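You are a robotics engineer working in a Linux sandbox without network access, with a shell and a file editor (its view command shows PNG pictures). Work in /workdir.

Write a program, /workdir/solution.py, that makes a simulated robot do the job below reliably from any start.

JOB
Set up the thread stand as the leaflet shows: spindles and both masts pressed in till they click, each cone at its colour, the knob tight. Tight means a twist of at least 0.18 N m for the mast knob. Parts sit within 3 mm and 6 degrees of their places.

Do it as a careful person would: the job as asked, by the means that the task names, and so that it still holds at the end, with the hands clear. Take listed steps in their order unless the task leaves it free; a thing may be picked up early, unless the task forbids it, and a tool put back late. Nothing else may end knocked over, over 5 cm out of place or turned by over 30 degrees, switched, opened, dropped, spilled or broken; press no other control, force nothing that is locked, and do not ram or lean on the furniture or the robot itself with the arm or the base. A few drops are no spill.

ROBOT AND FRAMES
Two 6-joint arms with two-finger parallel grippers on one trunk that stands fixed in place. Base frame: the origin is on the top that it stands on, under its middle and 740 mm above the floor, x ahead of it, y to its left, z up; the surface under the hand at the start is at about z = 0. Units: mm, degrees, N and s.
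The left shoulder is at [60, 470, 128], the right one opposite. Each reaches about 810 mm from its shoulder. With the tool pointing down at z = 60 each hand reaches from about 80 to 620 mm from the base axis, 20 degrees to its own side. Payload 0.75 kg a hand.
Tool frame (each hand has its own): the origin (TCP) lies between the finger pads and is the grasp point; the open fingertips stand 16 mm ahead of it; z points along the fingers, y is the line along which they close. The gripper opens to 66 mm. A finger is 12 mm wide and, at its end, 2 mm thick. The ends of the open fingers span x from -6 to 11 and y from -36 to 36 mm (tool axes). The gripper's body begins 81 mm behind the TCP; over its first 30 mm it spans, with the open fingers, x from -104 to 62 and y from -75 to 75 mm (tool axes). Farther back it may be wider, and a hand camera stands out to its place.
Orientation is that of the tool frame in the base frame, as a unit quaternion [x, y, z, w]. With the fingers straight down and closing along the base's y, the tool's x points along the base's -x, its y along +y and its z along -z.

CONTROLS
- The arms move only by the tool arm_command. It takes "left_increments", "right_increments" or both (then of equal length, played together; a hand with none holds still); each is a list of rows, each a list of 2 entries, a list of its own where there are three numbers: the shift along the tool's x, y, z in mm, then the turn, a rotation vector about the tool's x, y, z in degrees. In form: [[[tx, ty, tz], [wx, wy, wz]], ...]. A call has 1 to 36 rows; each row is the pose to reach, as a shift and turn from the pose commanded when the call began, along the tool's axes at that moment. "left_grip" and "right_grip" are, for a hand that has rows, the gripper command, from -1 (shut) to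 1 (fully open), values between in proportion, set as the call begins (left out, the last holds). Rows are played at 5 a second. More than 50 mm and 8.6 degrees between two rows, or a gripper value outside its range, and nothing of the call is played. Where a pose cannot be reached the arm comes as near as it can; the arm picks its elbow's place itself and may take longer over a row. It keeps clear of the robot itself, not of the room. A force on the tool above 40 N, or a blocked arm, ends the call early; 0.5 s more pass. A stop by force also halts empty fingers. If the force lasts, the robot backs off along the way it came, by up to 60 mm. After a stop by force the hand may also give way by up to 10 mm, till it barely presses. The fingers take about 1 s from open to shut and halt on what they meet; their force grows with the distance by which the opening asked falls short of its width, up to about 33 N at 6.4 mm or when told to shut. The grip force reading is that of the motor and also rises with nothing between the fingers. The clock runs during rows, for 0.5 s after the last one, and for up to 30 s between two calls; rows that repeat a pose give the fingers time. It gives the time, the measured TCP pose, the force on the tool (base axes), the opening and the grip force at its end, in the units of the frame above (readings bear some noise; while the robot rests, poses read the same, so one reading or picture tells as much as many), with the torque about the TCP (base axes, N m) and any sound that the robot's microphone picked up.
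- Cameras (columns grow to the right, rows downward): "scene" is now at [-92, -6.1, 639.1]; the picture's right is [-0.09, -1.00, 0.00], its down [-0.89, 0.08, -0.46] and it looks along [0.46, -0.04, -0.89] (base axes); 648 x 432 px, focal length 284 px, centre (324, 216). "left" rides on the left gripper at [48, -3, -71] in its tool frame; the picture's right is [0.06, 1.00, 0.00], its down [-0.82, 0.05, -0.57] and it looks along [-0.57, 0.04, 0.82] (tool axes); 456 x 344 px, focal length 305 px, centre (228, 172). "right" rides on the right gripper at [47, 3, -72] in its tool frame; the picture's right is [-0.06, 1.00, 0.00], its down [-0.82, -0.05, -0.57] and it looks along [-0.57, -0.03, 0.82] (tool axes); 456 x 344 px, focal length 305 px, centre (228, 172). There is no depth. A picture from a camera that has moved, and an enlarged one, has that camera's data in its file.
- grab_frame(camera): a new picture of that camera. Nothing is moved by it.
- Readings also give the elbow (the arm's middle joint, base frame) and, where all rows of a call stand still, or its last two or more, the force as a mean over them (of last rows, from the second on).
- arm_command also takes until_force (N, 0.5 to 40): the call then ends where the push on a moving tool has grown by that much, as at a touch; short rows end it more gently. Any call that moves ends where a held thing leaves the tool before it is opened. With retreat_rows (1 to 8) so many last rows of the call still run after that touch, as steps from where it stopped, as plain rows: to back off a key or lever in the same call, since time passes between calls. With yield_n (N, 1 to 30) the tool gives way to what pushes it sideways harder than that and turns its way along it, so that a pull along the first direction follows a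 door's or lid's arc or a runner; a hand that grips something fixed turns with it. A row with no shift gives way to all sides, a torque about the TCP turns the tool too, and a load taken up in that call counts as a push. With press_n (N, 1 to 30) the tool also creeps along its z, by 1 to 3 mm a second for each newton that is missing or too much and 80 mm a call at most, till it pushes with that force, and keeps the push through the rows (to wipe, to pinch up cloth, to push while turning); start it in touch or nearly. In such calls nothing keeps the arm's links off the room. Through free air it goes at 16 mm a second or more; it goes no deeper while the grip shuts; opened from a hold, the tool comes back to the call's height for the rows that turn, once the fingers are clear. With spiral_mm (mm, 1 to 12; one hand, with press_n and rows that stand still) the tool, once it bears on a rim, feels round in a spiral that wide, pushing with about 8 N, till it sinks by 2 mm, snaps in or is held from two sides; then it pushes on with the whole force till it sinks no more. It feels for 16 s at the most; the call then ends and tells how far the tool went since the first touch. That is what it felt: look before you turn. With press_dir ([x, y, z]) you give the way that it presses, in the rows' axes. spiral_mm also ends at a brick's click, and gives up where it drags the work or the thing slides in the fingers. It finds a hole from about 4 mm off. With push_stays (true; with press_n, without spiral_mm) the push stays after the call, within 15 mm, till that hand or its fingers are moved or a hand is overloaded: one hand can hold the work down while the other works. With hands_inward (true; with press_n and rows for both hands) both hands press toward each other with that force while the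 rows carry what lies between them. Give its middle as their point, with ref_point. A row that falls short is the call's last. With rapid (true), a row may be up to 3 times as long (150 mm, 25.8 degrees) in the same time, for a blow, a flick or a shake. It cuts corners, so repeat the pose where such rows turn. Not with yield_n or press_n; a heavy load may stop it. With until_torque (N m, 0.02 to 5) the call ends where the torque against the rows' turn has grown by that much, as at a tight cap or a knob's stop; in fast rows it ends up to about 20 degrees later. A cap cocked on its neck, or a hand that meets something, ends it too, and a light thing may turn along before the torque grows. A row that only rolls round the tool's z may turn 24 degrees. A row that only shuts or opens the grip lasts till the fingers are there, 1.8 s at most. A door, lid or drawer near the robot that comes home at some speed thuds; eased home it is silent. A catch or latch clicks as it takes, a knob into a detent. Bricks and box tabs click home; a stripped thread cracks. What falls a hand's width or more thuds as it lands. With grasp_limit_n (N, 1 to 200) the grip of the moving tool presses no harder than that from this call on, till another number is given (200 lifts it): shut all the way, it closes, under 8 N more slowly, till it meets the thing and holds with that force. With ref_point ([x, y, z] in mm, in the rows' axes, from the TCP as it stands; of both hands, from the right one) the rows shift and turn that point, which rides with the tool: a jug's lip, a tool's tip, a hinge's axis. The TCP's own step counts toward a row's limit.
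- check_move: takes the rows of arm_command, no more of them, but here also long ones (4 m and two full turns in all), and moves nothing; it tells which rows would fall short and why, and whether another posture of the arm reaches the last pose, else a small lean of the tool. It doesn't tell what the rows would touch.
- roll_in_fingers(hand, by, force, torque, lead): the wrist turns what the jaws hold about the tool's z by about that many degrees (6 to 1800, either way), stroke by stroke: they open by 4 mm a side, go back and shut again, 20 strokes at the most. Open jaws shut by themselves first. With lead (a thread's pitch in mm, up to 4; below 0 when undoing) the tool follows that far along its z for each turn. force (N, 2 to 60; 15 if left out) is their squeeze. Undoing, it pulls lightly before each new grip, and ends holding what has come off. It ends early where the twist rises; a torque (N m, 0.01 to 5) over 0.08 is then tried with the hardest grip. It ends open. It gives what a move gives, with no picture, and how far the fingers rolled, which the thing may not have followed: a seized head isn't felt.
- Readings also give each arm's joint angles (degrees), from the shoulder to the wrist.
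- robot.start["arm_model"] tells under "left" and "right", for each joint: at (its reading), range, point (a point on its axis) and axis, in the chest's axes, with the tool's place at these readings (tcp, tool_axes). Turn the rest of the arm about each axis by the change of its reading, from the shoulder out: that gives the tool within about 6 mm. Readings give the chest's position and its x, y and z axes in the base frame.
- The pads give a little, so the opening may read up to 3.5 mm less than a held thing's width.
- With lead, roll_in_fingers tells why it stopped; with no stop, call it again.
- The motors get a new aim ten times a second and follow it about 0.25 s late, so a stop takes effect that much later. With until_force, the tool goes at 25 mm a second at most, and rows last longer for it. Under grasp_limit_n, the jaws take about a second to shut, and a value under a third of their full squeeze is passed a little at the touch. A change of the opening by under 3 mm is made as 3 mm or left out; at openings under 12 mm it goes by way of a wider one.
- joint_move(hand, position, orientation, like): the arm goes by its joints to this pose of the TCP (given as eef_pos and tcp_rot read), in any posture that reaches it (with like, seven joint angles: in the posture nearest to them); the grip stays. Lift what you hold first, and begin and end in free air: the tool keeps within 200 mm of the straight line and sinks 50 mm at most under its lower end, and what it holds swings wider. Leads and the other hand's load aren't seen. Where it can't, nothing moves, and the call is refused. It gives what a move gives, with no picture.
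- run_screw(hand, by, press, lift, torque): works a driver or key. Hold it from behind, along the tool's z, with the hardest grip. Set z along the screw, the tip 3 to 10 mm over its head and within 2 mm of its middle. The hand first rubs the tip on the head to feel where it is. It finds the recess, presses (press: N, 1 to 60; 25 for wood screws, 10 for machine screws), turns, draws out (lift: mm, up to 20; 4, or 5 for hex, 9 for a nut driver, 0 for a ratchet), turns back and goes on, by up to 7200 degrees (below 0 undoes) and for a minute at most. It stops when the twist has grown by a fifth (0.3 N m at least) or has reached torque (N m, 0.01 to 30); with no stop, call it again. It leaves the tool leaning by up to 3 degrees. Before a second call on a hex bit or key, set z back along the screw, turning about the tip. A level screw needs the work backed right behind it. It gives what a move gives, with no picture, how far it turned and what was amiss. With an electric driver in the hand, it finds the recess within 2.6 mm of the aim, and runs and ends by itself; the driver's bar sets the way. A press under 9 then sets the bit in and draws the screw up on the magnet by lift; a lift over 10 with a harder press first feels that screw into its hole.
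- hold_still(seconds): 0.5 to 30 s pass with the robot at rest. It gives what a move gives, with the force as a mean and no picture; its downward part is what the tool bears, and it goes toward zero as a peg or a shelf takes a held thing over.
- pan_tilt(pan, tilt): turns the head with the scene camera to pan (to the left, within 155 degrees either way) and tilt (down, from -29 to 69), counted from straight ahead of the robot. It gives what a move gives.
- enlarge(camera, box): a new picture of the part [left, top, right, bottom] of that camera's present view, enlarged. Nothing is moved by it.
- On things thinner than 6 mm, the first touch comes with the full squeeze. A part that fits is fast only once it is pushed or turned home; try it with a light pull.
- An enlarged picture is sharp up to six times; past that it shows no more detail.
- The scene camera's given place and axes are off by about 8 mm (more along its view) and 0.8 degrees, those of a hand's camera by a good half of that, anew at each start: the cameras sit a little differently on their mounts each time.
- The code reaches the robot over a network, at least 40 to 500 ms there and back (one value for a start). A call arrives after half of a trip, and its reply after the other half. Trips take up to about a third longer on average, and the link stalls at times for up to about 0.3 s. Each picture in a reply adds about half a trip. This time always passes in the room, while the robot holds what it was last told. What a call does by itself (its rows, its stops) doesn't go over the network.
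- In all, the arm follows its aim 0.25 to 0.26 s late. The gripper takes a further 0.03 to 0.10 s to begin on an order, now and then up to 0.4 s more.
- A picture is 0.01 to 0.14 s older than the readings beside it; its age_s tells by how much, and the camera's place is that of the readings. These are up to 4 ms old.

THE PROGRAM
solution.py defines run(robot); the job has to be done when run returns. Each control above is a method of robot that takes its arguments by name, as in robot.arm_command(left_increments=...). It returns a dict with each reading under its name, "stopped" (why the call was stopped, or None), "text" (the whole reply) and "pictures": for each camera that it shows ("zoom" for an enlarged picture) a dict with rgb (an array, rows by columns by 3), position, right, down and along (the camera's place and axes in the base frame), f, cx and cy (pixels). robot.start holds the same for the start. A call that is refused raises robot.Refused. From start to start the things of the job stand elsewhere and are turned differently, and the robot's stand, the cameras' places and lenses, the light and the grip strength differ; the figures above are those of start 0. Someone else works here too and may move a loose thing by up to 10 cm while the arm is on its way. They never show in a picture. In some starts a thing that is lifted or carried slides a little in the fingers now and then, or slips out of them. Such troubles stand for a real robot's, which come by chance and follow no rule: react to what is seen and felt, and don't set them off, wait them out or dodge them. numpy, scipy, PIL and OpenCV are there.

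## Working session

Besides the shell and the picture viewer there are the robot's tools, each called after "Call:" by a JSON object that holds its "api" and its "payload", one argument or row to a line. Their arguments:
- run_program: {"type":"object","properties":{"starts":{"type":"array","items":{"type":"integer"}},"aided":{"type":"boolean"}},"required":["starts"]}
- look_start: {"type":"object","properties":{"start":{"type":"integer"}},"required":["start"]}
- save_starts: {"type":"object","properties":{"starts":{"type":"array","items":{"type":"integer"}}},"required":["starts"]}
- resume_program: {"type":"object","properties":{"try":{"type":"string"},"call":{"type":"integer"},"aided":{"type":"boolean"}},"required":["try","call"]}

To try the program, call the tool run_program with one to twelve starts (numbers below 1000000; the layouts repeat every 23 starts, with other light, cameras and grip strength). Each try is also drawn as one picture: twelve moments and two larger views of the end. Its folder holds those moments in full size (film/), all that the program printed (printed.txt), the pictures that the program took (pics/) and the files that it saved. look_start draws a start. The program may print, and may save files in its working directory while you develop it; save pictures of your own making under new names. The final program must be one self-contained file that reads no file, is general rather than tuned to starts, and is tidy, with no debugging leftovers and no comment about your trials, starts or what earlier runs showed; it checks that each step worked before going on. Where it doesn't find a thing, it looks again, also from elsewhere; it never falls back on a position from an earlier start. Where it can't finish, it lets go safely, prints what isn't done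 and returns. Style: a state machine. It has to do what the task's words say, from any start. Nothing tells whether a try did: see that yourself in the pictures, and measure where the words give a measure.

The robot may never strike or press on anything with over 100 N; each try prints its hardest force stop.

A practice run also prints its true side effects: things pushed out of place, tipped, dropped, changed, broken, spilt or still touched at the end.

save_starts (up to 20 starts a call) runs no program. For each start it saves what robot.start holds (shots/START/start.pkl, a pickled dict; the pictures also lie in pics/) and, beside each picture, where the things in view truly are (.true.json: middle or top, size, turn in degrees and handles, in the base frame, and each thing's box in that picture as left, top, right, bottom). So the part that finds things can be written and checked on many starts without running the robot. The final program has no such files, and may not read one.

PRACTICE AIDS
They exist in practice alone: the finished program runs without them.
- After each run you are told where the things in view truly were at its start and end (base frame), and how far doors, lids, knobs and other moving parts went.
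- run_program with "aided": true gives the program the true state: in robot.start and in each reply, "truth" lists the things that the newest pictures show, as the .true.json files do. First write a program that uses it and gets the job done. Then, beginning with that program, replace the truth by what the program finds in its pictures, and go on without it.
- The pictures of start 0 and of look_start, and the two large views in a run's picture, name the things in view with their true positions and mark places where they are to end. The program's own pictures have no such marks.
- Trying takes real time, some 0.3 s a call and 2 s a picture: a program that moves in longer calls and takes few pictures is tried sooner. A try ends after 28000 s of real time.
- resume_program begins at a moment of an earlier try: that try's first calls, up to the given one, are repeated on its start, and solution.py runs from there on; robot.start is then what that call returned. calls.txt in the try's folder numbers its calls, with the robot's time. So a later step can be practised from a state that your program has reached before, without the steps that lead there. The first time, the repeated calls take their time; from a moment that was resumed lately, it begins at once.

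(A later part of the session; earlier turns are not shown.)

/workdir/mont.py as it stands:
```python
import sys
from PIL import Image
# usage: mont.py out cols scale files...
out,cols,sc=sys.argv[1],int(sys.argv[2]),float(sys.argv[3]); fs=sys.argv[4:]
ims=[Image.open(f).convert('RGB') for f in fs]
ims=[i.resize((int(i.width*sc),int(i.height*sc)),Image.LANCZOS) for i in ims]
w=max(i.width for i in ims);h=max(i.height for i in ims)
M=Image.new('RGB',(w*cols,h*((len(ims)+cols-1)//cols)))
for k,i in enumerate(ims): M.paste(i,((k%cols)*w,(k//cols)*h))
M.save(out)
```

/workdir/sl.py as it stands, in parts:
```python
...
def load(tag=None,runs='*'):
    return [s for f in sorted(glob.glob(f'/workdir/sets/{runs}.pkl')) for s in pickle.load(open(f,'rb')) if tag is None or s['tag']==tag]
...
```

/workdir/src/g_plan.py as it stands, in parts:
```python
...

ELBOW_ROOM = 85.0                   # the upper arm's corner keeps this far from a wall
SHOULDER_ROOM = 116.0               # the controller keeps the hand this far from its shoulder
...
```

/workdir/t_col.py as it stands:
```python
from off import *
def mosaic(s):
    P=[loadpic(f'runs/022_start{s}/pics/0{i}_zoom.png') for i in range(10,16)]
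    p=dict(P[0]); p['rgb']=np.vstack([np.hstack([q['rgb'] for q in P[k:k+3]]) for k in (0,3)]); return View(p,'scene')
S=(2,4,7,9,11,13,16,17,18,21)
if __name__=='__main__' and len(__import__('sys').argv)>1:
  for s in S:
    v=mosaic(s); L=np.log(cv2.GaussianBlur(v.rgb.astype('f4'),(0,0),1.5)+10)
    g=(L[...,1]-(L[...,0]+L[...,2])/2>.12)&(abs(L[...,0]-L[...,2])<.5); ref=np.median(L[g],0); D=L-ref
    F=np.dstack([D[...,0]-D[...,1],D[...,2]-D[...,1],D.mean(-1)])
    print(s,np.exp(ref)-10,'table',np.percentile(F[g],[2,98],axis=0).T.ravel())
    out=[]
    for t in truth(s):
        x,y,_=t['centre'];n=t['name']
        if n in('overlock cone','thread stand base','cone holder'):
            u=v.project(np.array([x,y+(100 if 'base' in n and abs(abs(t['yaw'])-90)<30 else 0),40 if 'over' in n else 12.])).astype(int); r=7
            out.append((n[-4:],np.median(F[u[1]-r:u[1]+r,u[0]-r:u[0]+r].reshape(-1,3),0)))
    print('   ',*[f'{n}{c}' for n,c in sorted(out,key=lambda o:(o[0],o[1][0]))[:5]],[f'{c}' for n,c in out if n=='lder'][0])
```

```bash
cd /workdir && cat src/h_job.py src/i_dev.py
```

```text
# ---------------------------------------------------------------- the state machine

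CLICK_IN = (SPINDLE, MAST, EXTENSION)
WIGGLES = [(0, 0, 0), (1.3, 0, 3), (-1.3, 0, -3), (0, 1.3, 0), (0, -1.3, 0)]   # mm, mm and degrees
TIGHT = 0.23    # N m as read, with a margin over what the job asks


class Job:
    """Each state does one step, checks that it worked, and returns the next state."""

    MOST_STEPS = 400
    MOST_SETBACKS = 9   # without another part getting home in between

    def __init__(self, robot):
        self.rig, self.world = Rig(robot), World()
        self.overview = None        # the latest picture of the whole table
        self.calibrated_at = None   # the base's pose when the arms were last calibrated on it
        self.base_goal = None       # where the base is being slid to
        self.pull = self.carry = None
        self.held = None            # the pose of the carried part in the tool's frame
        self.doubtful = None        # a part that may or may not be in its place on the stand
        self.busy = None            # the hand that set out last

    def run(self, state):
        setbacks = []
        for _ in range(self.MOST_STEPS):
            dump(self, state)  #DEV
            try:
                state = state()
            except Setback as setback:
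                print(f"{state.__name__}: {setback}")
                log("SETBACK", state.__name__, setback)  #DEV
                if len(setbacks) >= DEV_SETBACKS: break  #DEV
                setbacks.append(sum(t.home for t in self.world.fitted))
                if self.busy:
                    self.world.shunned = self.world.shunned[-3:] + [self.rig.arms[self.busy].pose()]
                spent = setbacks.count(setbacks[-1]) - self.MOST_SETBACKS
                state = self.recover if spent < 0 else self.give_up if spent < 3 else None
            if state is None:
                break
        pickle.dump(TRACE, open("trace.pkl", "wb"))  #DEV
        self.report()

    # ------------------------------------------------------------ states

    def begin(self):
        self.rig.call("pan_tilt", pan=0, tilt=62)
        for hand, arm in self.rig.arms.items():
            arm.swing(PARK[hand], 66)
        return self.survey

    def survey(self):
        for arm in self.rig.arms.values():
            self.park(arm)
        self.overview = self.rig.overview()
        self.world.survey(self.overview)
        if self.calibrated_at is None or not self.world.fitted and effort(self.calibrated_at, self.world.base.pose) > 30:
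            return self.calibrate
        return self.choose

    def calibrate(self):
        calibration, world = self.rig.calibration, self.world
        calibration.base_has_moved(world.base.pose)
        calibration.add(self.overview, Fit([self.overview], base_shape, world.base.pose, spread(5, 12, DEG, 0.03)))
        for arm in self.rig.arms.values():
            self.calibrate_arm(arm, thorough=self.calibrated_at is None)
        log("calibration", calibration.residuals, calibration.x[-3:], *[calibration.offsets(h) / DEG for h in HANDS], *[calibration.x[calibration.MOUNT[h]][:3] for h in HANDS])  #DEV
        self.overview.pose = calibration.camera("scene", self.overview.reported)
        self.calibrated_at = calibration.base()
        world.wall_distance = None
        world.survey(self.overview)
        return self.choose

    def choose(self):
        world = self.world
        if self.held is not None:
            return self.replan
        if self.doubtful:
            return self.inspect
        unfinished = next((t for t in world.fitted if not t.home), None)
        if unfinished:
            return self.tighten if unfinished.kind is KNOB else self.press
        if due(world) is None:
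            return self.finish
        if due(world) in (SPINDLE, HOLDER) and (self.base_goal is not None or not workable(world.base.pose, 14)):
            return self.make_room
        parts = [t for t in world.racked() + world.loose if t.kind is due(world)]
        if not parts:
            raise Setback(f"no {due(world).name} is to be seen")
        self.carry = plan_fitting(world, parts)
        return self.pick

    def make_room(self):
        """Plans the next pull on the base, or first clears a part out of its way."""
        move = None if self.base_goal is None else Move(self.world, self.base_goal)
        if move is None or move.pulls is None:
            move = plan_move(self.world)
        self.base_goal = move.goal if move.pulls else None
        if not move.pulls:
            return self.survey
        if not move.in_the_way:
            self.pull = move.pulls[0]
            return self.haul
        for thing in move.in_the_way:
            self.carry = plan_set_aside(self.world, thing, move.end, move.swept())
            if self.carry:
                return self.pick
        raise Setback(f"there is no room to set the {move.in_the_way[0]} aside")

    def haul(self):
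        pull, base, arm = self.pull, self.world.base, self.rig.arms[self.pull.hand]
        self.travel(arm, backed(base.pose @ pull.grip, 45), 66)
        self.sight_base(self.look(arm, base), 8)
        poses = [base.pose @ inv(pull.poses[0]) @ B @ pull.grip for B in pull.poses]
        arm.ease(poses[0], (24, 14, 0), -poses[0][:3, 2])
        self.grip(arm, base, 2 * SEAT_RADIUS)
        way = (poses[-1] - poses[0])[:3, 3] / gap(poses[-1], poses[0])
        arm.haul(poses[1:], way * (10 + 8 * abs(way @ base.pose[:3, 0])) + UP * 4)
        uncovered = footprint(base.pose, BASE.solids, 15)
        reached = min(poses, key=lambda T: gap(T, arm.pose()))
        self.world.move_base(shifted(reached @ inv(pull.grip), (apply(arm.pose(), PAD) - apply(reached, PAD)) * (1, 1, 0)))
        self.world.bare |= uncovered
        arm.set_opening(66)
        arm.glide(backed(arm.pose(), 55))
        self.sight_base(self.look(arm, base), 20, about=apply(arm.pose(), PAD))
        return self.make_room

    def pick(self):
        carry, thing = self.carry, self.carry.thing
        kind, arm, hold = thing.kind, self.rig.arms[carry.hand], holding(thing.kind, 0, carry.tilt)
        log("pick", thing, thing.pose[:3, 3], "to", carry.seat, carry.goal[:3, 3], carry.hand, carry.tilt / DEG, "cost %.1f" % carry.cost)  #DEV
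        at = thing.pose @ flat(0, 0, carry.pick_spin)
        self.travel(arm, backed(at @ hold, stand_off(kind)), wide_for(kind))
        at = self.sight_part(arm, thing, at, 14)
        arm.glide(backed(at @ hold, stand_off(kind) - 10), backed(at @ hold, 9), step=10)
        at = self.sight_part(arm, thing, at, 4)
        arm.ease(at @ hold, (4, 0), -arm.pose()[:3, 2])
        arm.settle(at @ hold, 1.5)
        if arm.touches():
            arm.relax()
        self.grip(arm, thing, kind.width)
        x, _, z = apply(hold @ inv(arm.pose()) @ at, UP * kind.grip) - UP * kind.grip
        log("      held", twist(hold @ inv(arm.pose()) @ at) / np.r_[1, 1, 1, DEG, DEG, DEG])  #DEV
        self.held = inv(hold) @ pose((x, 0, z))
        self.world.take(thing)
        arm.glide(shifted(arm.pose(), UP * carry.rise_at_pick()), step=6)
        return self.place

    def place(self):
        carry, thing = self.carry, self.carry.thing
        kind, arm, clicks = thing.kind, self.rig.arms[carry.hand], self.rig.clicks

        def target(rise=0.0):
            goal = carry.goal if carry.seat is None else seated(kind, self.world.base.pose, carry.seat)
            return shifted(goal @ flat(0, 0, carry.place_spin) @ inv(self.held), UP * rise)
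        self.travel(arm, target(carry.rise_at_goal()))
        for _ in range(5):
            view = self.look(arm, self.world.base)
            self.sight_held(arm, view)
            if carry.seat is not None:
                self.sight_base(view, 3)
            if gap(arm.pose(), target()) < 10 and arm.pose()[2, 3] > target(carry.depth() + 6)[2, 3]:
                short = self.lower(arm, target(), carry.depth())
                if short < (kind.drop if carry.depth() else 10):
                    break
                arm.glide(shifted(arm.pose(), UP * (carry.rise_at_goal() - short)), step=8)
            else:
                arm.glide(target(carry.rise_at_goal()), step=6)
        else:
            raise Setback(f"the {thing} does not go into its place")
        arm.relax()
        thing.pose, thing.seat, thing.slot = target() @ self.held, carry.seat, carry.slot
        thing.home = carry.seat is not None and self.rig.clicks > clicks
        self.held, self.doubtful = None, None if carry.seat is None else thing
        self.world.put(thing)
        arm.set_opening(wide_for(kind))
        arm.glide(backed(arm.pose(), stand_off(kind) - 8), step=10)
        if self.doubtful and self.is_in_place(arm, thing):
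            self.accept(thing)
        return self.choose

    def replan(self):
        """Finds another way to set down the part in hand: where it was going, else where it came from."""
        carry, thing = self.carry, self.carry.thing
        if carry.seat is not None:
            carry.goal = seated(thing.kind, self.world.base.pose, carry.seat)
        carry.tries += 1
        if carry.tries > 2 or not carry.plan_placing(self.world.obstacles()):
            self.carry = plan_putting_down(self.world, carry)
        return self.place

    def inspect(self):
        """Looks at the place where the doubtful part should be."""
        thing = self.doubtful
        thing.pose = seated(thing.kind, self.world.base.pose, thing.seat)
        for hand, T in plan_inspection(thing, self.world.obstacles(thing)):
            self.travel(self.rig.arms[hand], T, 66)
            if self.is_in_place(self.rig.arms[hand], thing):
                self.accept(thing)
                return self.choose
        self.world.fitted = [t for t in self.world.fitted if t is not thing]
        self.doubtful = None
        raise Setback(f"the {thing} is not in its place")

    def press(self):
        thing = next(t for t in self.world.fitted if not t.home)

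        def top():
            return apply(seated(thing.kind, self.world.base.pose, thing.seat), UP * (thing.kind.height + 1))
        hand, T = plan_press(top(), self.world.obstacles(thing), self.busy)
        log("press", thing, hand)  #DEV
        arm, planned, fresh = self.rig.arms[hand], top(), hand != self.busy
        self.travel(arm, shifted(T, UP * 14), 0)
        if fresh:
            self.sight_base(self.look(arm, self.world.base), 3)
        T = shifted(T, top() - planned)
        arm.ease(T, (8, 3))
        arm.settle(shifted(T, UP * 3))
        thing.home = arm.press()
        firm = abs(arm.pose()[2, 3] - T[2, 3] + 1) < 4
        arm.glide(shifted(T, UP * 16), step=6)
        thing.presses += firm
        thing.home |= thing.presses > 1     # it stays put under the hardest push, so it has clicked before
        if not thing.home:
            self.doubtful = thing
            raise Setback(f"the {thing} did not click")
        return self.choose

    def tighten(self):
        knob = self.doubtful = self.world.fitted[-1]
        hand = min(HANDS, key=lambda hand: norm(knob.pose[:3, 3] - SHOULDER[hand]))
        arm, out = self.rig.arms[hand], knob.pose[:3, 3] - SHOULDER[hand]
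        self.travel(arm, tool_down(knob.pose[:3, 3] + UP * 38, np.arctan2(out[1], out[0])), 46)
        knob.pose = self.sight_part(arm, knob, knob.pose, 4)
        hold = np.r_[knob.pose[:2, 3], KNOB.seat + 18.5]
        for stroke in range(14):
            arm.roll(-150 * DEG, 23 * DEG)
            if stroke == 0:
                arm.ease(tool_down(hold, heading_of(arm.pose())), (8, 3, 0))
            arm.settle(tool_down(hold, heading_of(arm.pose())), 1.8)
            self.grip(arm, knob, KNOB.width)
            if arm.roll(150 * DEG, 12 * DEG, until_torque=0.15):
                knob.home = arm.wring(TIGHT + 0.05) >= TIGHT
            arm.set_opening(44)
            if knob.home:
                self.doubtful = None
                arm.glide(shifted(arm.pose(), UP * 22), step=8)
                return self.choose
        raise Setback("the knob does not come tight")

    def recover(self):
        """Draws the busy hand out of trouble; it keeps a part that it still holds."""
        if self.busy is None:
            return self.survey
        arm, carry = self.rig.arms[self.busy], self.carry
        arm.relax()
        if self.held is not None and arm.opening() < 0.7 * carry.thing.kind.width:
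            self.held = self.world.carried = None
            if carry.seat is not None and gap(arm.pose(), carry.goal) < 90:
                self.doubtful = Thing(carry.thing.kind, carry.goal, carry.thing.colour, seat=carry.seat)
        if self.held is not None:
            rise = carry.goal[2, 3] + carry.rise_at_goal() - (arm.pose() @ self.held)[2, 3]
            if rise > 3 and gap(arm.pose() @ self.held, carry.goal) < 30:
                arm.glide(shifted(arm.pose(), UP * rise), step=8)
        else:
            arm.set_opening(min(max(arm.opening() + 16, 30), 66))
            if clearance(arm.hand, arm.pose(), arm.opening(), self.obstacles()) < 12:
                self.back_off(arm)
        return self.survey

    def give_up(self):
        """Sets down what is in hand and parks."""
        if self.held is not None:
            self.carry = plan_putting_down(self.world, self.carry)
            self.place()
        return self.finish

    def finish(self):
        for arm in self.rig.arms.values():
            self.park(arm)
        return None

    def report(self):
        undone = [f"{len(seats_for(kind)) - done} x {kind.name}" for kind in ORDER
                  if (done := sum(t.kind is kind and t.home for t in self.world.fitted)) < len(seats_for(kind))]
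        print("Not done: " + ", ".join(undone) if undone else "The thread stand is set up.")

    # ------------------------------------------------------------ moving

    def obstacles(self):
        """The obstacles for a way, with a doubtful part taken to be there."""
        return Obstacles(self.world.things() + [self.doubtful] * bool(self.doubtful), self.world.wall_distance)

    def park(self, arm):
        if effort(arm.pose(), PARK[arm.hand]) > 40:
            self.travel(arm, PARK[arm.hand], parking=True)

    def travel(self, arm, T, opening=None, parking=False, margin=16.0):
        """Takes a hand to T by a clear way, with the other one parked."""
        if not parking:
            self.park(next(other for other in self.rig.arms.values() if other is not arm))
        carrying = self.held is not None and arm.hand == self.carry.hand
        load = apply(self.held, self.carry.thing.kind.skin) if carrying else None
        widest = max(arm.opening(), opening or 0)
        self.busy = arm.hand
        route = find_route(arm.hand, arm.pose(), T, widest, self.obstacles(), load, margin)
        arm.glide(*route, step=28 if carrying else 36, opening=opening)

    def back_off(self, arm):
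        ways = [backed(arm.pose(), by) for by in (45, 30, 15)] + [shifted(arm.pose(), UP * by) for by in (30, 15)]
        arm.glide(next((T for T in ways if joint_margin(inverse(arm.hand, T)) > -5 * DEG), arm.pose()), step=10)

    def grip(self, arm, thing, width):
        if abs(arm.set_opening(0) - width + 1) > 3.5:
            raise Setback(f"the fingers did not get hold of the {thing}")

    def lower(self, arm, T, depth):
        """Lowers the held part into its place, wiggling it if it sticks; tells how far it stays short of T."""
        arm.ease(T, (depth + 9, depth + 3))
        arm.settle(shifted(T, UP * (depth + 3)))
        kind, wiggles, about = self.carry.thing.kind, list(WIGGLES), T @ self.held
        for _ in range(16):
            short, sticks = arm.pose()[2, 3] - T[2, 3], arm.force()[2] > arm.TOUCH
            if short < (kind.drop - 1 if sticks else 0.7) or (sticks and not wiggles):
                break
            if sticks:
                x, y, yaw = wiggles.pop(0)
                S = about @ flat(x, y, yaw * DEG * bool(kind.sides)) @ inv(self.held)
                arm.glide(shifted(S, UP * (short - 4)), step=6)
            else:
                arm.ease(T, [-0.5 if short < 9 else max(short - (7 if short > depth else 22), 5)])
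        return arm.pose()[2, 3] - T[2, 3]

    def accept(self, thing):
        """Books a part as being in its place; one that has to click or be tightened is not home yet."""
        self.doubtful, thing.home = None, thing.home or thing.kind not in CLICK_IN + (KNOB,)
        if thing not in self.world.fitted:
            self.world.put(thing)

    # ------------------------------------------------------------ looking

    def look(self, arm, at):
        view = arm.look()
        for thing in self.world.things():
            if not thing.same(at):
                thing.hide_in(view)
        return view

    def calibrate_arm(self, arm, thorough):
        calibration, base, views = self.rig.calibration, self.world.base, []
        targets = apply(base.pose, [(x, 0, SEAT_TOP) for x in (-110, -50, 0, 50, 110)])
        for T in plan_looks(arm.hand, targets, self.world.obstacles(), 7 if thorough else 3, 35):
            self.travel(arm, T, 66, margin=32)
            view = self.look(arm, base)
            swing = np.array([0, 0, 0, 11, 11, 9]) * DEG * (1 if thorough else 0.3)
            guess = search(view, base_shape, base.pose, swing, about=view.pose, step=5)[0][0]
            fit = Fit([view], base_shape, guess, spread(10, 15, 3 * DEG, 3 * DEG), reaches=(16, 12, 8, 5, 3, 2, 2))
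            note("calib", view, base_shape, base.pose, fit)  #DEV
            views.append(view)
            if fit.quality > 0.55 and fit.count > 60:
                calibration.add(view, fit)
                self.world.move_base(calibration.base())
        if thorough:
            view = views[0]
            view.rgb, view.blurred, view.pose = np.max([v.rgb for v in views], 0), {}, calibration.mount(arm.hand)
            view.cover[:] = -np.inf
            guess = search(view, open_fingers_shape, np.eye(4), (9, 9, 9, 0, 0, 0), step=4)[0][0]
            fit = Fit([view], open_fingers_shape, guess, spread(3, 3, 0.5 * DEG, 0.5 * DEG))
            note("fingers", view, open_fingers_shape, np.eye(4), fit)  #DEV
            if fit.quality > 0.5:
                calibration.add(view, fit, of_base=False)
                self.world.move_base(calibration.base())

    def sight_base(self, view, span, about=None):
        base = self.world.base
        if len(outline_in(view, base_shape, base.pose)[0]) < 30:
            return
        pivot = base.pose if about is None else pose((*about[:2], 0))
        fit = locate(view, base_shape, base.pose, (span, span, 0, 0, 0, span * 0.008 * (about is not None)),
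                     spread(min(span, 5), yaw=min(span, 5) / 200), pivot)
        note("base", view, base_shape, base.pose, fit)  #DEV
        if fit.quality < 0.45:
            raise Setback("the base is not where it was")
        self.world.move_base(fit.pose)

    def sight_part(self, arm, thing, at, span):
        """The pose of a part that stands within span of at, as the hand's camera sees it."""
        kind, view = thing.kind, self.look(arm, thing)
        yaw = span * {BAR: 0.004, MAST: 0.005, EXTENSION: 0.025}.get(kind, 0)
        loose = spread(3, kind.width / 12, 0.3 * DEG, yaw, kind.grip)
        fit = locate(view, kind.shape, at, (span, span, 0, 0, 0, yaw), loose)
        note(kind.name.split()[-1], view, kind.shape, at, fit)  #DEV
        if fit.quality < 0.42:
            raise Setback(f"the {thing} is not where it was")
        return shifted(flat(0, 0, yaw_of(fit.pose), -kind.grip), apply(fit.pose, UP * kind.grip))

    def is_in_place(self, arm, thing):
        kind, view = thing.kind, self.look(arm, thing)
        fit = locate(view, kind.shape, thing.pose, (3, 3, 0, 0, 0, 0), spread(2, 2, DEG, 0.03 * bool(kind.sides)))
        note("placed_" + kind.name.split()[-1], view, kind.shape, thing.pose, fit)  #DEV
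        return fit.quality > 0.42 and abs(fit.pose[2, 3] - thing.pose[2, 3]) < (8 if kind is KNOB else 4)

    def sight_held(self, arm, view):
        """Finds how the part sits in the fingers: as before, or slid along them."""
        kind, before = self.carry.thing.kind, arm.pose() @ self.held

        def fit_from(x, z, slack):
            guess = before @ pose((x, 0, z + kind.grip), rot_y(0.4 * DEG * x)) @ pose(-UP * kind.grip)
            pitch = 4 * DEG if kind is BAR else (0.8 + 0.8 * slack) * DEG
            loose = spread((slack, 0.6), slack, (0.7 * DEG, pitch), 0.01 * bool(kind.sides), kind.grip)
            return Fit([view], kind.shape, guess, loose, reaches=(8, 5, 3, 2, 2))
        fit = fit_from(0, 0, 0.9)
        if fit.quality < 0.7:
            across, down = min(0.35 * kind.width, 15), min(0.3 * kind.height + 3, 24)
            slides = itertools.product(np.linspace(-across, across, 2 * int(across / 4) + 1), np.arange(6.5, -down, -2.5))
            slid = max((fit_from(x, z, 1.5) for x, z in slides), key=lambda fit: fit.quality)
            fit = slid if slid.quality > fit.quality + 0.15 else fit
        note("held_" + kind.name.split()[-1], view, kind.shape, before, fit)  #DEV
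        if fit.quality > 0.42:
            self.held = inv(arm.pose()) @ fit.pose
        view.hide(apply(arm.pose() @ self.held, kind.skin))


def run(robot):
    if resume(robot): return  #DEV
    job = Job(robot)
    job.run(job.begin)
import os, pickle  #DEV
DEV_SETBACKS = 5  #DEV
TRACE = []  #DEV
KINDS = {k.name: k for k in ORDER + (BASE, RACK, ROBOT)}  #DEV
class _P(pickle.Pickler):  #DEV
    def persistent_id(self, o): return ("kind", o.name) if isinstance(o, Kind) else ("obj", type(o).__name__, o.__dict__, id(o)) if type(o).__name__ in ("Thing", "World", "Carry", "Pull", "Calibration") else None  #DEV
class _U(pickle.Unpickler):  #DEV
    memo_ = None  #DEV
    def persistent_load(self, p):  #DEV
        if p[0] == "kind": return KINDS[p[1]]  #DEV
        self.memo_ = self.memo_ or {}  #DEV
        if p[3] not in self.memo_: o = object.__new__(globals()[p[1]]); o.__dict__.update(p[2]); self.memo_[p[3]] = o  #DEV
        return self.memo_[p[3]]  #DEV
def dump(job, state):  #DEV
    n = getattr(job.rig, "calls", 0); log("== #%d %s t=%.0f" % (n, state.__name__, job.rig.reading["time"]))  #DEV
    if state.__name__ in ("choose", "make_room", "calibrate"): return  #DEV
    os.makedirs("st", exist_ok=True); pickle.dump(TRACE, open("trace.pkl", "wb"))  #DEV
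    d = {k: v for k, v in job.__dict__.items() if k not in ("rig", "overview")}  #DEV
    with open("st/%04d.pkl" % n, "wb") as f: _P(f).dump((state.__name__, d, job.rig.calibration, {h: a.aim for h, a in job.rig.arms.items()}, n))  #DEV
def resume(robot):  #DEV
    if not os.path.exists("/workdir/resume.pkl") or robot.start["time"] == 0: return False  #DEV
    Calibration.__init__ = lambda *a: None; job = Job(robot)  #DEV
    name, d, job.rig.calibration, aims, job.rig.calls = _U(open("/workdir/resume.pkl", "rb")).load()  #DEV
    job.__dict__.update(d)  #DEV
    for h in HANDS: job.rig.arms[h].aim = aims[h]  #DEV
    job.run(getattr(job, name)); return True  #DEV
def note(tag, view, shape, guess, fit):  #DEV
    d = twist(inv(guess) @ fit.pose) / np.r_[1, 1, 1, DEG, DEG, DEG]  #DEV
    log("   #%d %s q=%.2f n=%d" % (view.number, tag, fit.quality, fit.count), "d", d.round(1), "at", fit.pose[:3, 3].round(1))  #DEV
    if LOG is None: return  #DEV
    os.makedirs("dbg", exist_ok=True); img = view.rgb.copy()  #DEV
    img[view.cover > 0] //= np.array([1, 1, 2], "u1")  #DEV
    for T, col in ((guess, (0, 255, 255)), (fit.pose, (255, 0, 0))):  #DEV
        for p in outline_in(view, shape, T)[1]: cv2.circle(img, (int((p[0] - .5) * 16), int((p[1] - .5) * 16)), 13, col, -1, cv2.LINE_AA, 4)  #DEV
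    cv2.putText(img, "%d %s %.2f" % (view.number, tag, fit.quality), (4, 16), 0, .55, (255, 255, 0), 1)  #DEV
    cv2.imwrite("dbg/%04d_%s.jpg" % (view.number, tag), img[..., ::-1])  #DEV
    np.savez_compressed("dbg/%04d_%s.npz" % (view.number, tag), pose=view.pose, cover=view.cover, guess=guess, fit=fit.pose)  #DEV
```

```bash
cd /workdir && sed -i 's/ELBOW_ROOM/WALL_ROOM/g' src/g_plan.py && python3 build.py && cat t_plan.py t_sim.py t_ov.py off.py && nproc && free -g
```

```text
2164 lines
from t_col import *
import off,time,sys
off.LOG=open('/dev/null','w')
def world_of(s):
    if s in S: v=mosaic(s)
    else: v=View(start(s)['pictures']['scene'],'scene'); v=View({**start(s)['pictures']['scene'],'rgb':cv2.resize(v.rgb,None,fx=3,fy=3,interpolation=cv2.INTER_CUBIC),'f':v.f*3,'cx':972,'cy':648},'scene')
    w=World()
    tr=truth(s);P=lambda t:flat(*t['centre'][:2],t['yaw']*DEG)
    by=lambda n:[t for t in tr if t['name'].endswith(n)]
    w.base=Thing(BASE,P(by('base')[0])@pose((0,3.5,0)),'white'); w.rack=Thing(RACK,P(by('lower mast')[0])@pose((-77,0,0)),'wood'); w.slots=list(RACK_SLOTS)
    w.bare=v.shows('table',level(0))[1];w.find_walls(v);w.find_loose(v)
    if s not in S: w.bare|=(GRID[...,0]>380)&(GRID[...,0]<730)&(GRID[...,1]<0)&(GRID[...,1]>-540)&v.shows('black',level(0))[1]
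    old=w.loose;cols=list(SEATS);w.loose=[t for t in old if t.kind is KNOB]
    for k in (HOLDER,BAR,EXTENSION): w.loose+=[Thing(k,P(t),'black') for t in by(k.name)]
    cones=by('overlock cone')
    for t in old:
        if t.kind is CONE and cones:
            c=min(cones,key=lambda c:gap(P(c),t.pose));cones.remove(c);cols.remove(t.colour);w.loose.append(Thing(CONE,P(c),t.colour))
    w.loose+=[Thing(CONE,P(c),k) for c,k in zip(cones,cols)]
    if s not in S:
        w.wall_distance=np.maximum(w.wall_distance,0)
    return w
def picture(w,move=None,extra=()):
    img=np.dstack([w.bare*120,w.bare*160,w.bare*120]).astype('u1');img[w.wall_distance==0]=(255,255,255)
    if move and move.poses: img[move.swept()]=(200,200,120); img[footprint(move.end,BASE.solids,0)]=(0,120,255)
    for th in w.things():
        m=footprint(th.pose,th.kind.solids,0)
        if th.kind is BASE: m=m&(distance_to(~m)<5)
        img[m]=(255,0,0) if move and th in move.in_the_way else (40,40,40)
    for k,T in extra: img[footprint(T,k.solids,0)]=(255,0,255)
    return np.ascontiguousarray(img[::-1,::-1][30:,15:-15])
if __name__=='__main__':
    if not os.path.exists('worlds.pkl'):
        W={}
        for s in range(23):
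            w=world_of(s);W[s]=(w.bare,w.wall_distance,[(t.kind.name,t.pose,t.colour) for t in [w.base,w.rack]+w.loose])
        pickle.dump(W,open('worlds.pkl','wb'))
def load(s):
    bare,wall,th=pickle.load(open('worlds.pkl','rb'))[s];K={k.name:k for k in ORDER+(BASE,RACK)};w=World();w.bare,w.wall_distance=bare,wall
    th=[Thing(K[n],T,c) for n,T,c in th];w.base,w.rack,w.loose,w.slots=th[0],th[1],th[2:],list(RACK_SLOTS);return w
if __name__=='__main__':
    tiles=[]
    for s in range(23):
        w=load(s);t=time.time();extra=[]
        try: m=plan_move(w)
        except Setback as e: print(s,e);tiles.append(picture(w));continue
        t1=time.time()-t;img_things=[(t,t.pose) for t in w.loose];txt=''
        for th in m.in_the_way:
            c=plan_set_aside(w,th,m.end,m.swept())
            if c: th.pose=c.goal;extra.append((th.kind,c.goal));txt+=f' {th}:{c.hand[0]}{c.cost:.1f}'+('' if can_be_fitted(w,th,c.goal,m.end) else '(relay)')
            else: txt+=f' {th}:NONE'
        for th,T in img_things: th.pose=T
        print(s,'%.1fs %.1fs'%(t1,time.time()-t-t1),'cost %.1f'%m.cost,[(p.hand[0],int(gap(p.poses[0]@p.grip,p.poses[-1]@p.grip))) for p in m.pulls],txt)
        img=picture(w,m,extra);cv2.putText(img,str(s),(4,20),0,.7,(255,0,0),2);tiles.append(cv2.resize(img,None,fx=.8,fy=.8,interpolation=cv2.INTER_AREA))
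    save('view/m.png',tiles,5)
from t_plan import *
import traceback
def sim(s,verbose=False):
    w=load(s);at=dict(PARK);out=[];t0=time.time();worst=0
    def go(hand,T,opening,obs,load=None):
        other='left' if hand=='right' else 'right'
        if at[other] is not PARK[other]: find_route(other,at[other],PARK[other],50,w.obstacles());at[other]=PARK[other]
        r=find_route(hand,at[hand],T,opening,obs,load);n=length([at[hand]]+r);at[hand]=T
        if n>1500: out.append(f'[long {n:.0f}]')
    def do(c):
        th=c.thing;k=th.kind;G=th.pose@holding(k,c.pick_spin,c.tilt)
        go(c.hand,backed(G,stand_off(k)),wide_for(k),w.obstacles())
        at[c.hand]=shifted(G,UP*c.rise_at_pick());H=holding(k,0,c.tilt);D=c.goal@holding(k,c.place_spin,c.tilt)
        go(c.hand,shifted(D,UP*c.rise_at_goal()),k.width,w.obstacles(th),apply(inv(H),k.skin))
        at[c.hand]=backed(D,stand_off(k)-8)
        if th.slot: w.slots.remove(th.slot);th.slot=None
        else: w.loose.remove(th)
        th.pose=c.goal;th.seat=c.seat;(w.loose if c.seat is None else w.fitted).append(th)
        if c.seat is None or c.cost>2.5 or k in (CONE,KNOB): out.append(f"{'>' if c.seat is None else ''}{k.name.split()[-1][:3]}{c.hand[0].upper()}{c.tilt/DEG:.0f}"+(f'({c.cost:.1f})' if c.cost>2.5 else ''))
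        if c.seat is not None and k in CLICK_IN:
            h,T=plan_press(apply(th.pose,UP*k.height),w.obstacles(th),c.hand);go(h,shifted(T,UP*14),0,w.obstacles())
            if h!='right' or T[2,2]>-.999: out.append(f'p{h[0]}{np.arccos(-T[2,2])/DEG:.0f}')
    try:
        m=plan_move(w)
        for th in m.in_the_way: do(plan_set_aside(w,th,m.end,m.swept()))
        for p in m.pulls:
            go(p.hand,backed(p.poses[0]@p.grip,45),66,w.obstacles());old=footprint(w.base.pose,BASE.solids,15);w.move_base(p.poses[-1]);at[p.hand]=backed(p.poses[-1]@p.grip,30);w.bare|=old;out.append('pull'+p.hand[0])
        n=0
        while (k:=due(w)) and n<23:
            n+=1;things=[t for t in w.racked()+w.loose if t.kind is k]
            if not things: out.append('missing '+k.name);break
            c=plan_fitting(w,things);w.bare|=footprint(c.thing.pose,c.thing.kind.solids,10);do(c)
    except Setback as e: out.append('FAIL '+str(e))
    except Exception: traceback.print_exc()
    print(s,'%.0fs'%(time.time()-t0),*out,flush=True);return w
if __name__=='__main__':
    for s in map(int,sys.argv[1:]): sim(s)
from off import *
import off,sys,time,io
def overview(run,k=0):
    fs=sorted(glob.glob(f'runs/{run}/pics/*_zoom.png'))[6*k:6*k+6]
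    if len(fs)<6: return None
    P=[loadpic(f) for f in fs]
    p=dict(P[0]); p['rgb']=np.vstack([np.hstack([q['rgb'] for q in P[k:k+3]]) for k in (0,3)]); return View(p,'scene')
if __name__!='x' and len(sys.argv)>1:
  for run in sorted(sum([glob.glob(f'runs/{a}*') for a in sys.argv[1:]],[])):
    run=run[5:]; v=overview(run)
    if v is None: continue
    off.LOG=io.StringIO(); w=World(); t=time.time()
    try: w.survey(v)
    except Setback as e: print(run,e)
    L=off.LOG.getvalue().split('\n')
    print(run,'%.1fs'%(time.time()-t),len(w.loose),re.sub(r'(\.\d\d)\d+',r'\1',L[0]+L[1]) if (re:=__import__('re')) else '')
"""offline: load the program's modules"""
import glob as _g
from tl import scatter,loadpic,save,pickle,glob,json,os
__name__='offline'
for _f in sorted(_g.glob('/workdir/src/[a-z]_*.py')): exec(compile(open(_f).read(),_f,'exec'))
def draw(v,shape,T,img=None,col=(255,0,0),k=1):
    img=cv2.resize(v.rgb,None,fx=k,fy=k,interpolation=cv2.INTER_CUBIC) if img is None else img
    for p in outline_in(v,shape,T)[1]*k: cv2.circle(img,(int((p[0]-.5)*16),int((p[1]-.5)*16)),13,col,-1,cv2.LINE_AA,4)
    return img
def start(s): return pickle.load(open(f'/workdir/shots/{s}/start.pkl','rb'))
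def truth(s): return json.load(open(f'/workdir/shots/{s}/pics/000_scene.true.json'))['things']

def dbgview(run,name,f=None):
    """the View of dbg/<name>.npz, with its raw picture"""
    d=np.load(glob.glob(f'/workdir/runs/{run}/dbg/{name}*.npz')[0]); best=None
    for j in glob.glob(f'/workdir/runs/{run}/pics/*_[lr]*.json'):
        p=json.load(open(j)); e=np.linalg.norm(np.array(p['position'])-d['pose'][:3,3])
        if e<60:
            img=cv2.imread(glob.glob(f'/workdir/runs/{run}/dbg/{name}*.jpg')[0]); raw=cv2.imread(j.replace('.json','.png'))
            e=np.median(np.abs(img[...,1].astype(int)-raw[...,1]))+np.abs(img[...,1].astype(int)-raw[...,1]).mean()
            if best is None or e<best[0]: best=(e,j)
    v=View(loadpic(best[1].replace('.json','.png')),'left' if 'left' in best[1] else 'right'); v.pose=d['pose']
    return v,d
2
               total        used        free      shared  buff/cache   available
Mem:               3           0           2           0           0           3
Swap:              0           0           0
```

```bash
cd /workdir && mv worlds.pkl worlds_old.pkl && time python3 t_plan.py 2>&1 | tail -30
```

```text
0 1.4s 0.0s cost 2.6 [('r', 92)] 
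1 2.3s 0.4s cost 3.8 [('l', 173), ('r', 83)]  guide bar:r1.1
2 3.2s 1.5s cost 4.7 [('l', 166)]  cone holder:r0.0 guide bar:l1.1
3 2.2s 1.4s cost 3.1 [('l', 135)]  cone holder:r0.0
4 4.6s 2.6s cost 6.9 [('r', 128), ('r', 138), ('l', 102)]  knob:r0.3 cone holder:l0.0 guide bar:r1.1
5 3.2s 0.0s cost 3.2 [('r', 164)] 
6 3.0s 1.3s cost 3.4 [('l', 172)]  cone holder:r0.0
7 5.3s 3.5s cost 6.1 [('l', 199), ('r', 181), ('r', 54)]  cone holder:r0.0 cone holder:l0.0 guide bar:r1.1
8 2.8s 0.2s cost 3.5 [('l', 163), ('l', 60)]  guide bar:r1.1
9 3.8s 0.2s cost 3.7 [('r', 135)]  guide bar:r1.2
10 3.3s 0.3s cost 4.0 [('r', 129), ('r', 123), ('l', 87)]  guide bar:r1.1
11 2.4s 1.9s cost 4.1 [('l', 176)]  cone holder:r0.0 guide bar:r1.1
12 2.4s 0.0s cost 2.7 [('r', 118)] 
13 3.2s 0.7s cost 3.7 [('r', 134), ('r', 132)]  guide bar:l1.1
14 3.1s 1.3s cost 4.6 [('r', 199)]  cone holder:r0.0 guide bar:r1.1
15 3.8s 0.3s cost 3.8 [('r', 133), ('r', 125)]  guide bar:r1.1
16 2.6s 0.3s cost 3.7 [('r', 159)]  guide bar:r1.2
17 2.9s 0.0s cost 3.0 [('r', 78), ('l', 135)] 
18 4.1s 0.3s cost 4.2 [('l', 198), ('r', 112)]  guide bar:r1.1
19 3.9s 0.3s cost 4.1 [('l', 198), ('r', 115)]  guide bar:l1.2
20 2.9s 1.6s cost 5.0 [('l', 135), ('r', 113)]  cone holder:r0.0 guide bar:r1.2
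21 2.3s 0.0s cost 3.0 [('l', 134)] 
22 2.9s 1.0s cost 3.9 [('r', 186)]  mast extension:r0.0
real	2m38.714s
user	2m37.214s
sys	0m1.278s
```

```bash
cd /workdir && (timeout 560 python3 t_sim.py 0 2 4 6 8 10 12 14 16 18 20 22 > sim_a.txt 2>&1 &) ; timeout 560 python3 t_sim.py 1 3 5 7 9 11 13 15 17 19 21 > sim_b.txt 2>&1; sleep 15; cat sim_a.txt sim_b.txt
```

```text
0 11s pullr pr10 >conL-30 conL40 conL10 conL10 conR0 pr10 knoR-30(2.6)
2 12s >holR0 >barL0 pulll pr10 >conL0 conL50(3.8) conL20 conL10 conR-15 pr10 knoR10
4 15s >knoR0 >holL0 >barR0 pullr pullr pulll pr10 conL40 conL30 conL20 conL-15 pr10 knoR10
6 12s >holR0 pulll >conL10 conL50(3.3) conL20 conL0 conR0 knoR10
8 12s >barR0 pulll pulll >conL-15 conL30 conL10 conL0 conR10 pr10 knoR-15
10 12s >barR0 pullr pullr pulll pr10 holR30(2.5) conL-40 conL20 conL10 conL10 knoR-15
12 13s pullr pr10 >conL-40(2.7) conL30 conL-15 conL0 conR-15 pr10 missing knob
14 12s >holR0 >barR0 pullr pr10 holR-15(3.0) conR30 conL30 conL-40 conL20 pr10 knoR10
16 12s >barR0 pullr pr10 conL40(2.8) conL30 conL10 conL0 pr10 knoR10
18 13s >barR0 pulll pullr conL30 conL30 conL30 conL20 knoR-15
20 12s >holR0 >barR0 pulll pullr pr10 >conL0 conL30 conL-15 conL0 conR0 pr10 knoR-15
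1 12s >barR0 pulll pullr conL30 conL-30 conL20 conL20 knoR10
3 12s >holR0 pulll >conL-40(2.5) conL40 conL-15 conL0 conR10 knoR-30
5 11s pullr pr10 >conL-15 conL40 conL20 conL10 conR0 pr10 missing knob
7 16s >holR0 >holL0 >barR0 pulll pullr pullr conL40 conL20 conL10 conL10 knoR10
9 13s >barR0 pullr conR40(2.5) conR40 conL30 conL20 pr10 knoR-15
11 13s >holR0 >barR0 pulll >conL-15 conL40 conL-15 conL0 conR0 pr10 knoR10
13 13s >barL0 pullr pullr pr10 conL-40 conL20 conL-15 conL0 pr10 knoR-15
15 11s >barR0 pullr pullr pr10 conL-40 conL20 conL10 conL0 pr10 missing knob
17 9s pullr pulll pr10 >conL10 conL40(3.1) conL20 conL0 conR0 missing knob
19 11s >barL0 pulll pullr conL30 conL-30 conL20 conL20 knoR-15
21 10s pulll pr10 holR30(2.6) >conL0 conL50(3.1) conL20 conL10 conR0 pr10 knoR10
```

```bash
cd /workdir && cat build.py ed.py dm.py && ls exp && grep -n "SETBACK\|left the tool\|thud" runs/033_start*/log.txt runs/032_start*/log.txt | cut -c1-260 | head -40; python3 -c "
import json;print(json.dumps(json.load(open('shots/0/pics/000_scene.true.json'))['things'][0]))"
```

```text
"""build.py [exp/main.py ...] [--final] : concatenates src modules (+ experiment) into solution.py"""
import sys,glob
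final='--final' in sys.argv
files=sorted(glob.glob('/workdir/src/[a-z]_*.py'))+[a for a in sys.argv[1:] if not a.startswith('--')]
text=''.join(open(f).read() for f in files)
if final: text=''.join(l for l in text.splitlines(True) if '#DEV' not in l)
compile(text,'solution.py','exec')
open('/workdir/solution.py','w').write(text); print(len(text.splitlines()),'lines')
def edit(p,*pairs):
    p='/workdir/src/'+p; s=open(p).read()
    for a,b in zip(pairs[::2],pairs[1::2]):
        assert s.count(a)==1,(p,a,s.count(a))
        s=s.replace(a,b)
    open(p,'w').write(s)
"""dm.py run cols scale numbers/prefixes... -> view/m.png"""
import sys,glob,subprocess
run=sorted(glob.glob('runs/'+sys.argv[1]+'*'))[-1] if '_' not in sys.argv[1] else 'runs/'+sys.argv[1]
fs=[]
for a in sys.argv[4:]:
    n,_,t=a.partition('_'); fs+=sorted(glob.glob(f'{run}/dbg/{int(n):04d}_{t}*.jpg'))
subprocess.run(['python3','mont.py','view/m.png',sys.argv[2],sys.argv[3]]+fs)
c1.py
e1.py
e10.py
e11.py
e2.py
e3.py
e4.py
e5.py
e6.py
e7.py
e8.py
e9.py
lib0.py
s1.py
x1.py
x2.py
runs/033_start10/log.txt:431:SETBACK pick the left arm was stopped: stopped in row 23 (left hand): the force on the tool passed its limit at 40 N (the readings are from after the stop); the commanded pose is now the measured one
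runs/033_start2/log.txt:540:      #485 arm_command ['heard: thud', 'stopped in row 16 (right hand): the held thing left the tool; the commanded pose is now the measured one']
runs/033_start2/log.txt:541:SETBACK place the right arm was stopped: stopped in row 16 (right hand): the held thing left the tool; the commanded pose is now the measured one
runs/033_start2/log.txt:557:SETBACK inspect the knob is not in its place
runs/033_start2/log.txt:570:SETBACK choose no knob is to be seen
runs/033_start2/log.txt:583:SETBACK choose no knob is to be seen
runs/033_start2/log.txt:596:SETBACK choose no knob is to be seen
runs/033_start2/log.txt:609:SETBACK choose no knob is to be seen
runs/033_start3/log.txt:359:SETBACK pick the left arm was stopped: stopped in row 32 (left hand): the arm was blocked (forearm on something outside); the commanded pose is now the measured one
runs/033_start3/log.txt:376:SETBACK pick the left arm was stopped: stopped in row 6 (left hand): the force on the tool passed its limit at 40 N (the readings are from after the stop); the commanded pose is now the measured one
runs/033_start3/log.txt:392:SETBACK pick the left arm was stopped: stopped in row 5 (left hand): the force on the tool passed its limit at 40 N (the readings are from after the stop); the commanded pose is now the measured one
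runs/033_start3/log.txt:408:SETBACK pick the left arm was stopped: stopped in row 6 (left hand): the force on the tool passed its limit at 40 N (the readings are from after the stop); the commanded pose is now the measured one
runs/033_start3/log.txt:424:SETBACK pick the left arm was stopped: stopped in row 5 (left hand): the force on the tool passed its limit at 40 N (the readings are from after the stop); the commanded pose is now the measured one
runs/033_start3/log.txt:450:      #381 arm_command ['heard: thud', 'stopped in row 15 (left hand): the held thing left the tool; the commanded pose is now the measured one']
runs/033_start3/log.txt:451:SETBACK place the left arm was stopped: stopped in row 15 (left hand): the held thing left the tool; the commanded pose is now the measured one
runs/033_start7/log.txt:290:SETBACK press the spindle did not click
runs/033_start7/log.txt:545:SETBACK place the yellow cone does not go into its place
runs/033_start7/log.txt:592:SETBACK pick the purple cone is not where it was
runs/033_start8/log.txt:81:SETBACK haul the base is not where it was
runs/033_start8/log.txt:297:SETBACK pick the cone holder is not where it was
runs/033_start9/log.txt:436:SETBACK place the orange cone does not go into its place
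runs/033_start9/log.txt:534:SETBACK place the orange cone does not go into its place
runs/033_start9/log.txt:643:SETBACK place the orange cone does not go into its place
runs/033_start9/log.txt:731:SETBACK place the orange cone does not go into its place
runs/033_start9/log.txt:796:SETBACK place the orange cone does not go into its place
runs/033_start9/log.txt:878:SETBACK place the orange cone does not go into its place
runs/032_start2/log.txt:57:SETBACK haul the base is not where it was
runs/032_start2/log.txt:89:SETBACK haul the base is not where it was
runs/032_start2/log.txt:218:SETBACK place the base is not where it was
runs/032_start2/log.txt:234:SETBACK place the base is not where it was
runs/032_start2/log.txt:364:SETBACK place the base is not where it was
runs/032_start2/log.txt:380:SETBACK place the base is not where it was
runs/032_start3/log.txt:62:SETBACK haul the base is not where it was
runs/032_start3/log.txt:78:SETBACK haul the base is not where it was
runs/032_start3/log.txt:94:SETBACK haul the base is not where it was
runs/032_start3/log.txt:110:SETBACK haul the base is not where it was
runs/032_start3/log.txt:126:SETBACK haul the base is not where it was
runs/032_start3/log.txt:142:SETBACK haul the base is not where it was
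runs/032_start4/log.txt:382:SETBACK pick the cone holder is not where it was
{"name": "thread stand base", "centre": [294.0, -5.0, 20.0], "size": [370.0, 97.0, 39.0], "yaw": -90.0, "tilt": 0, "foot_top_z": [0.0, 39.0], "box": [240, 174, 387, 215]}
```

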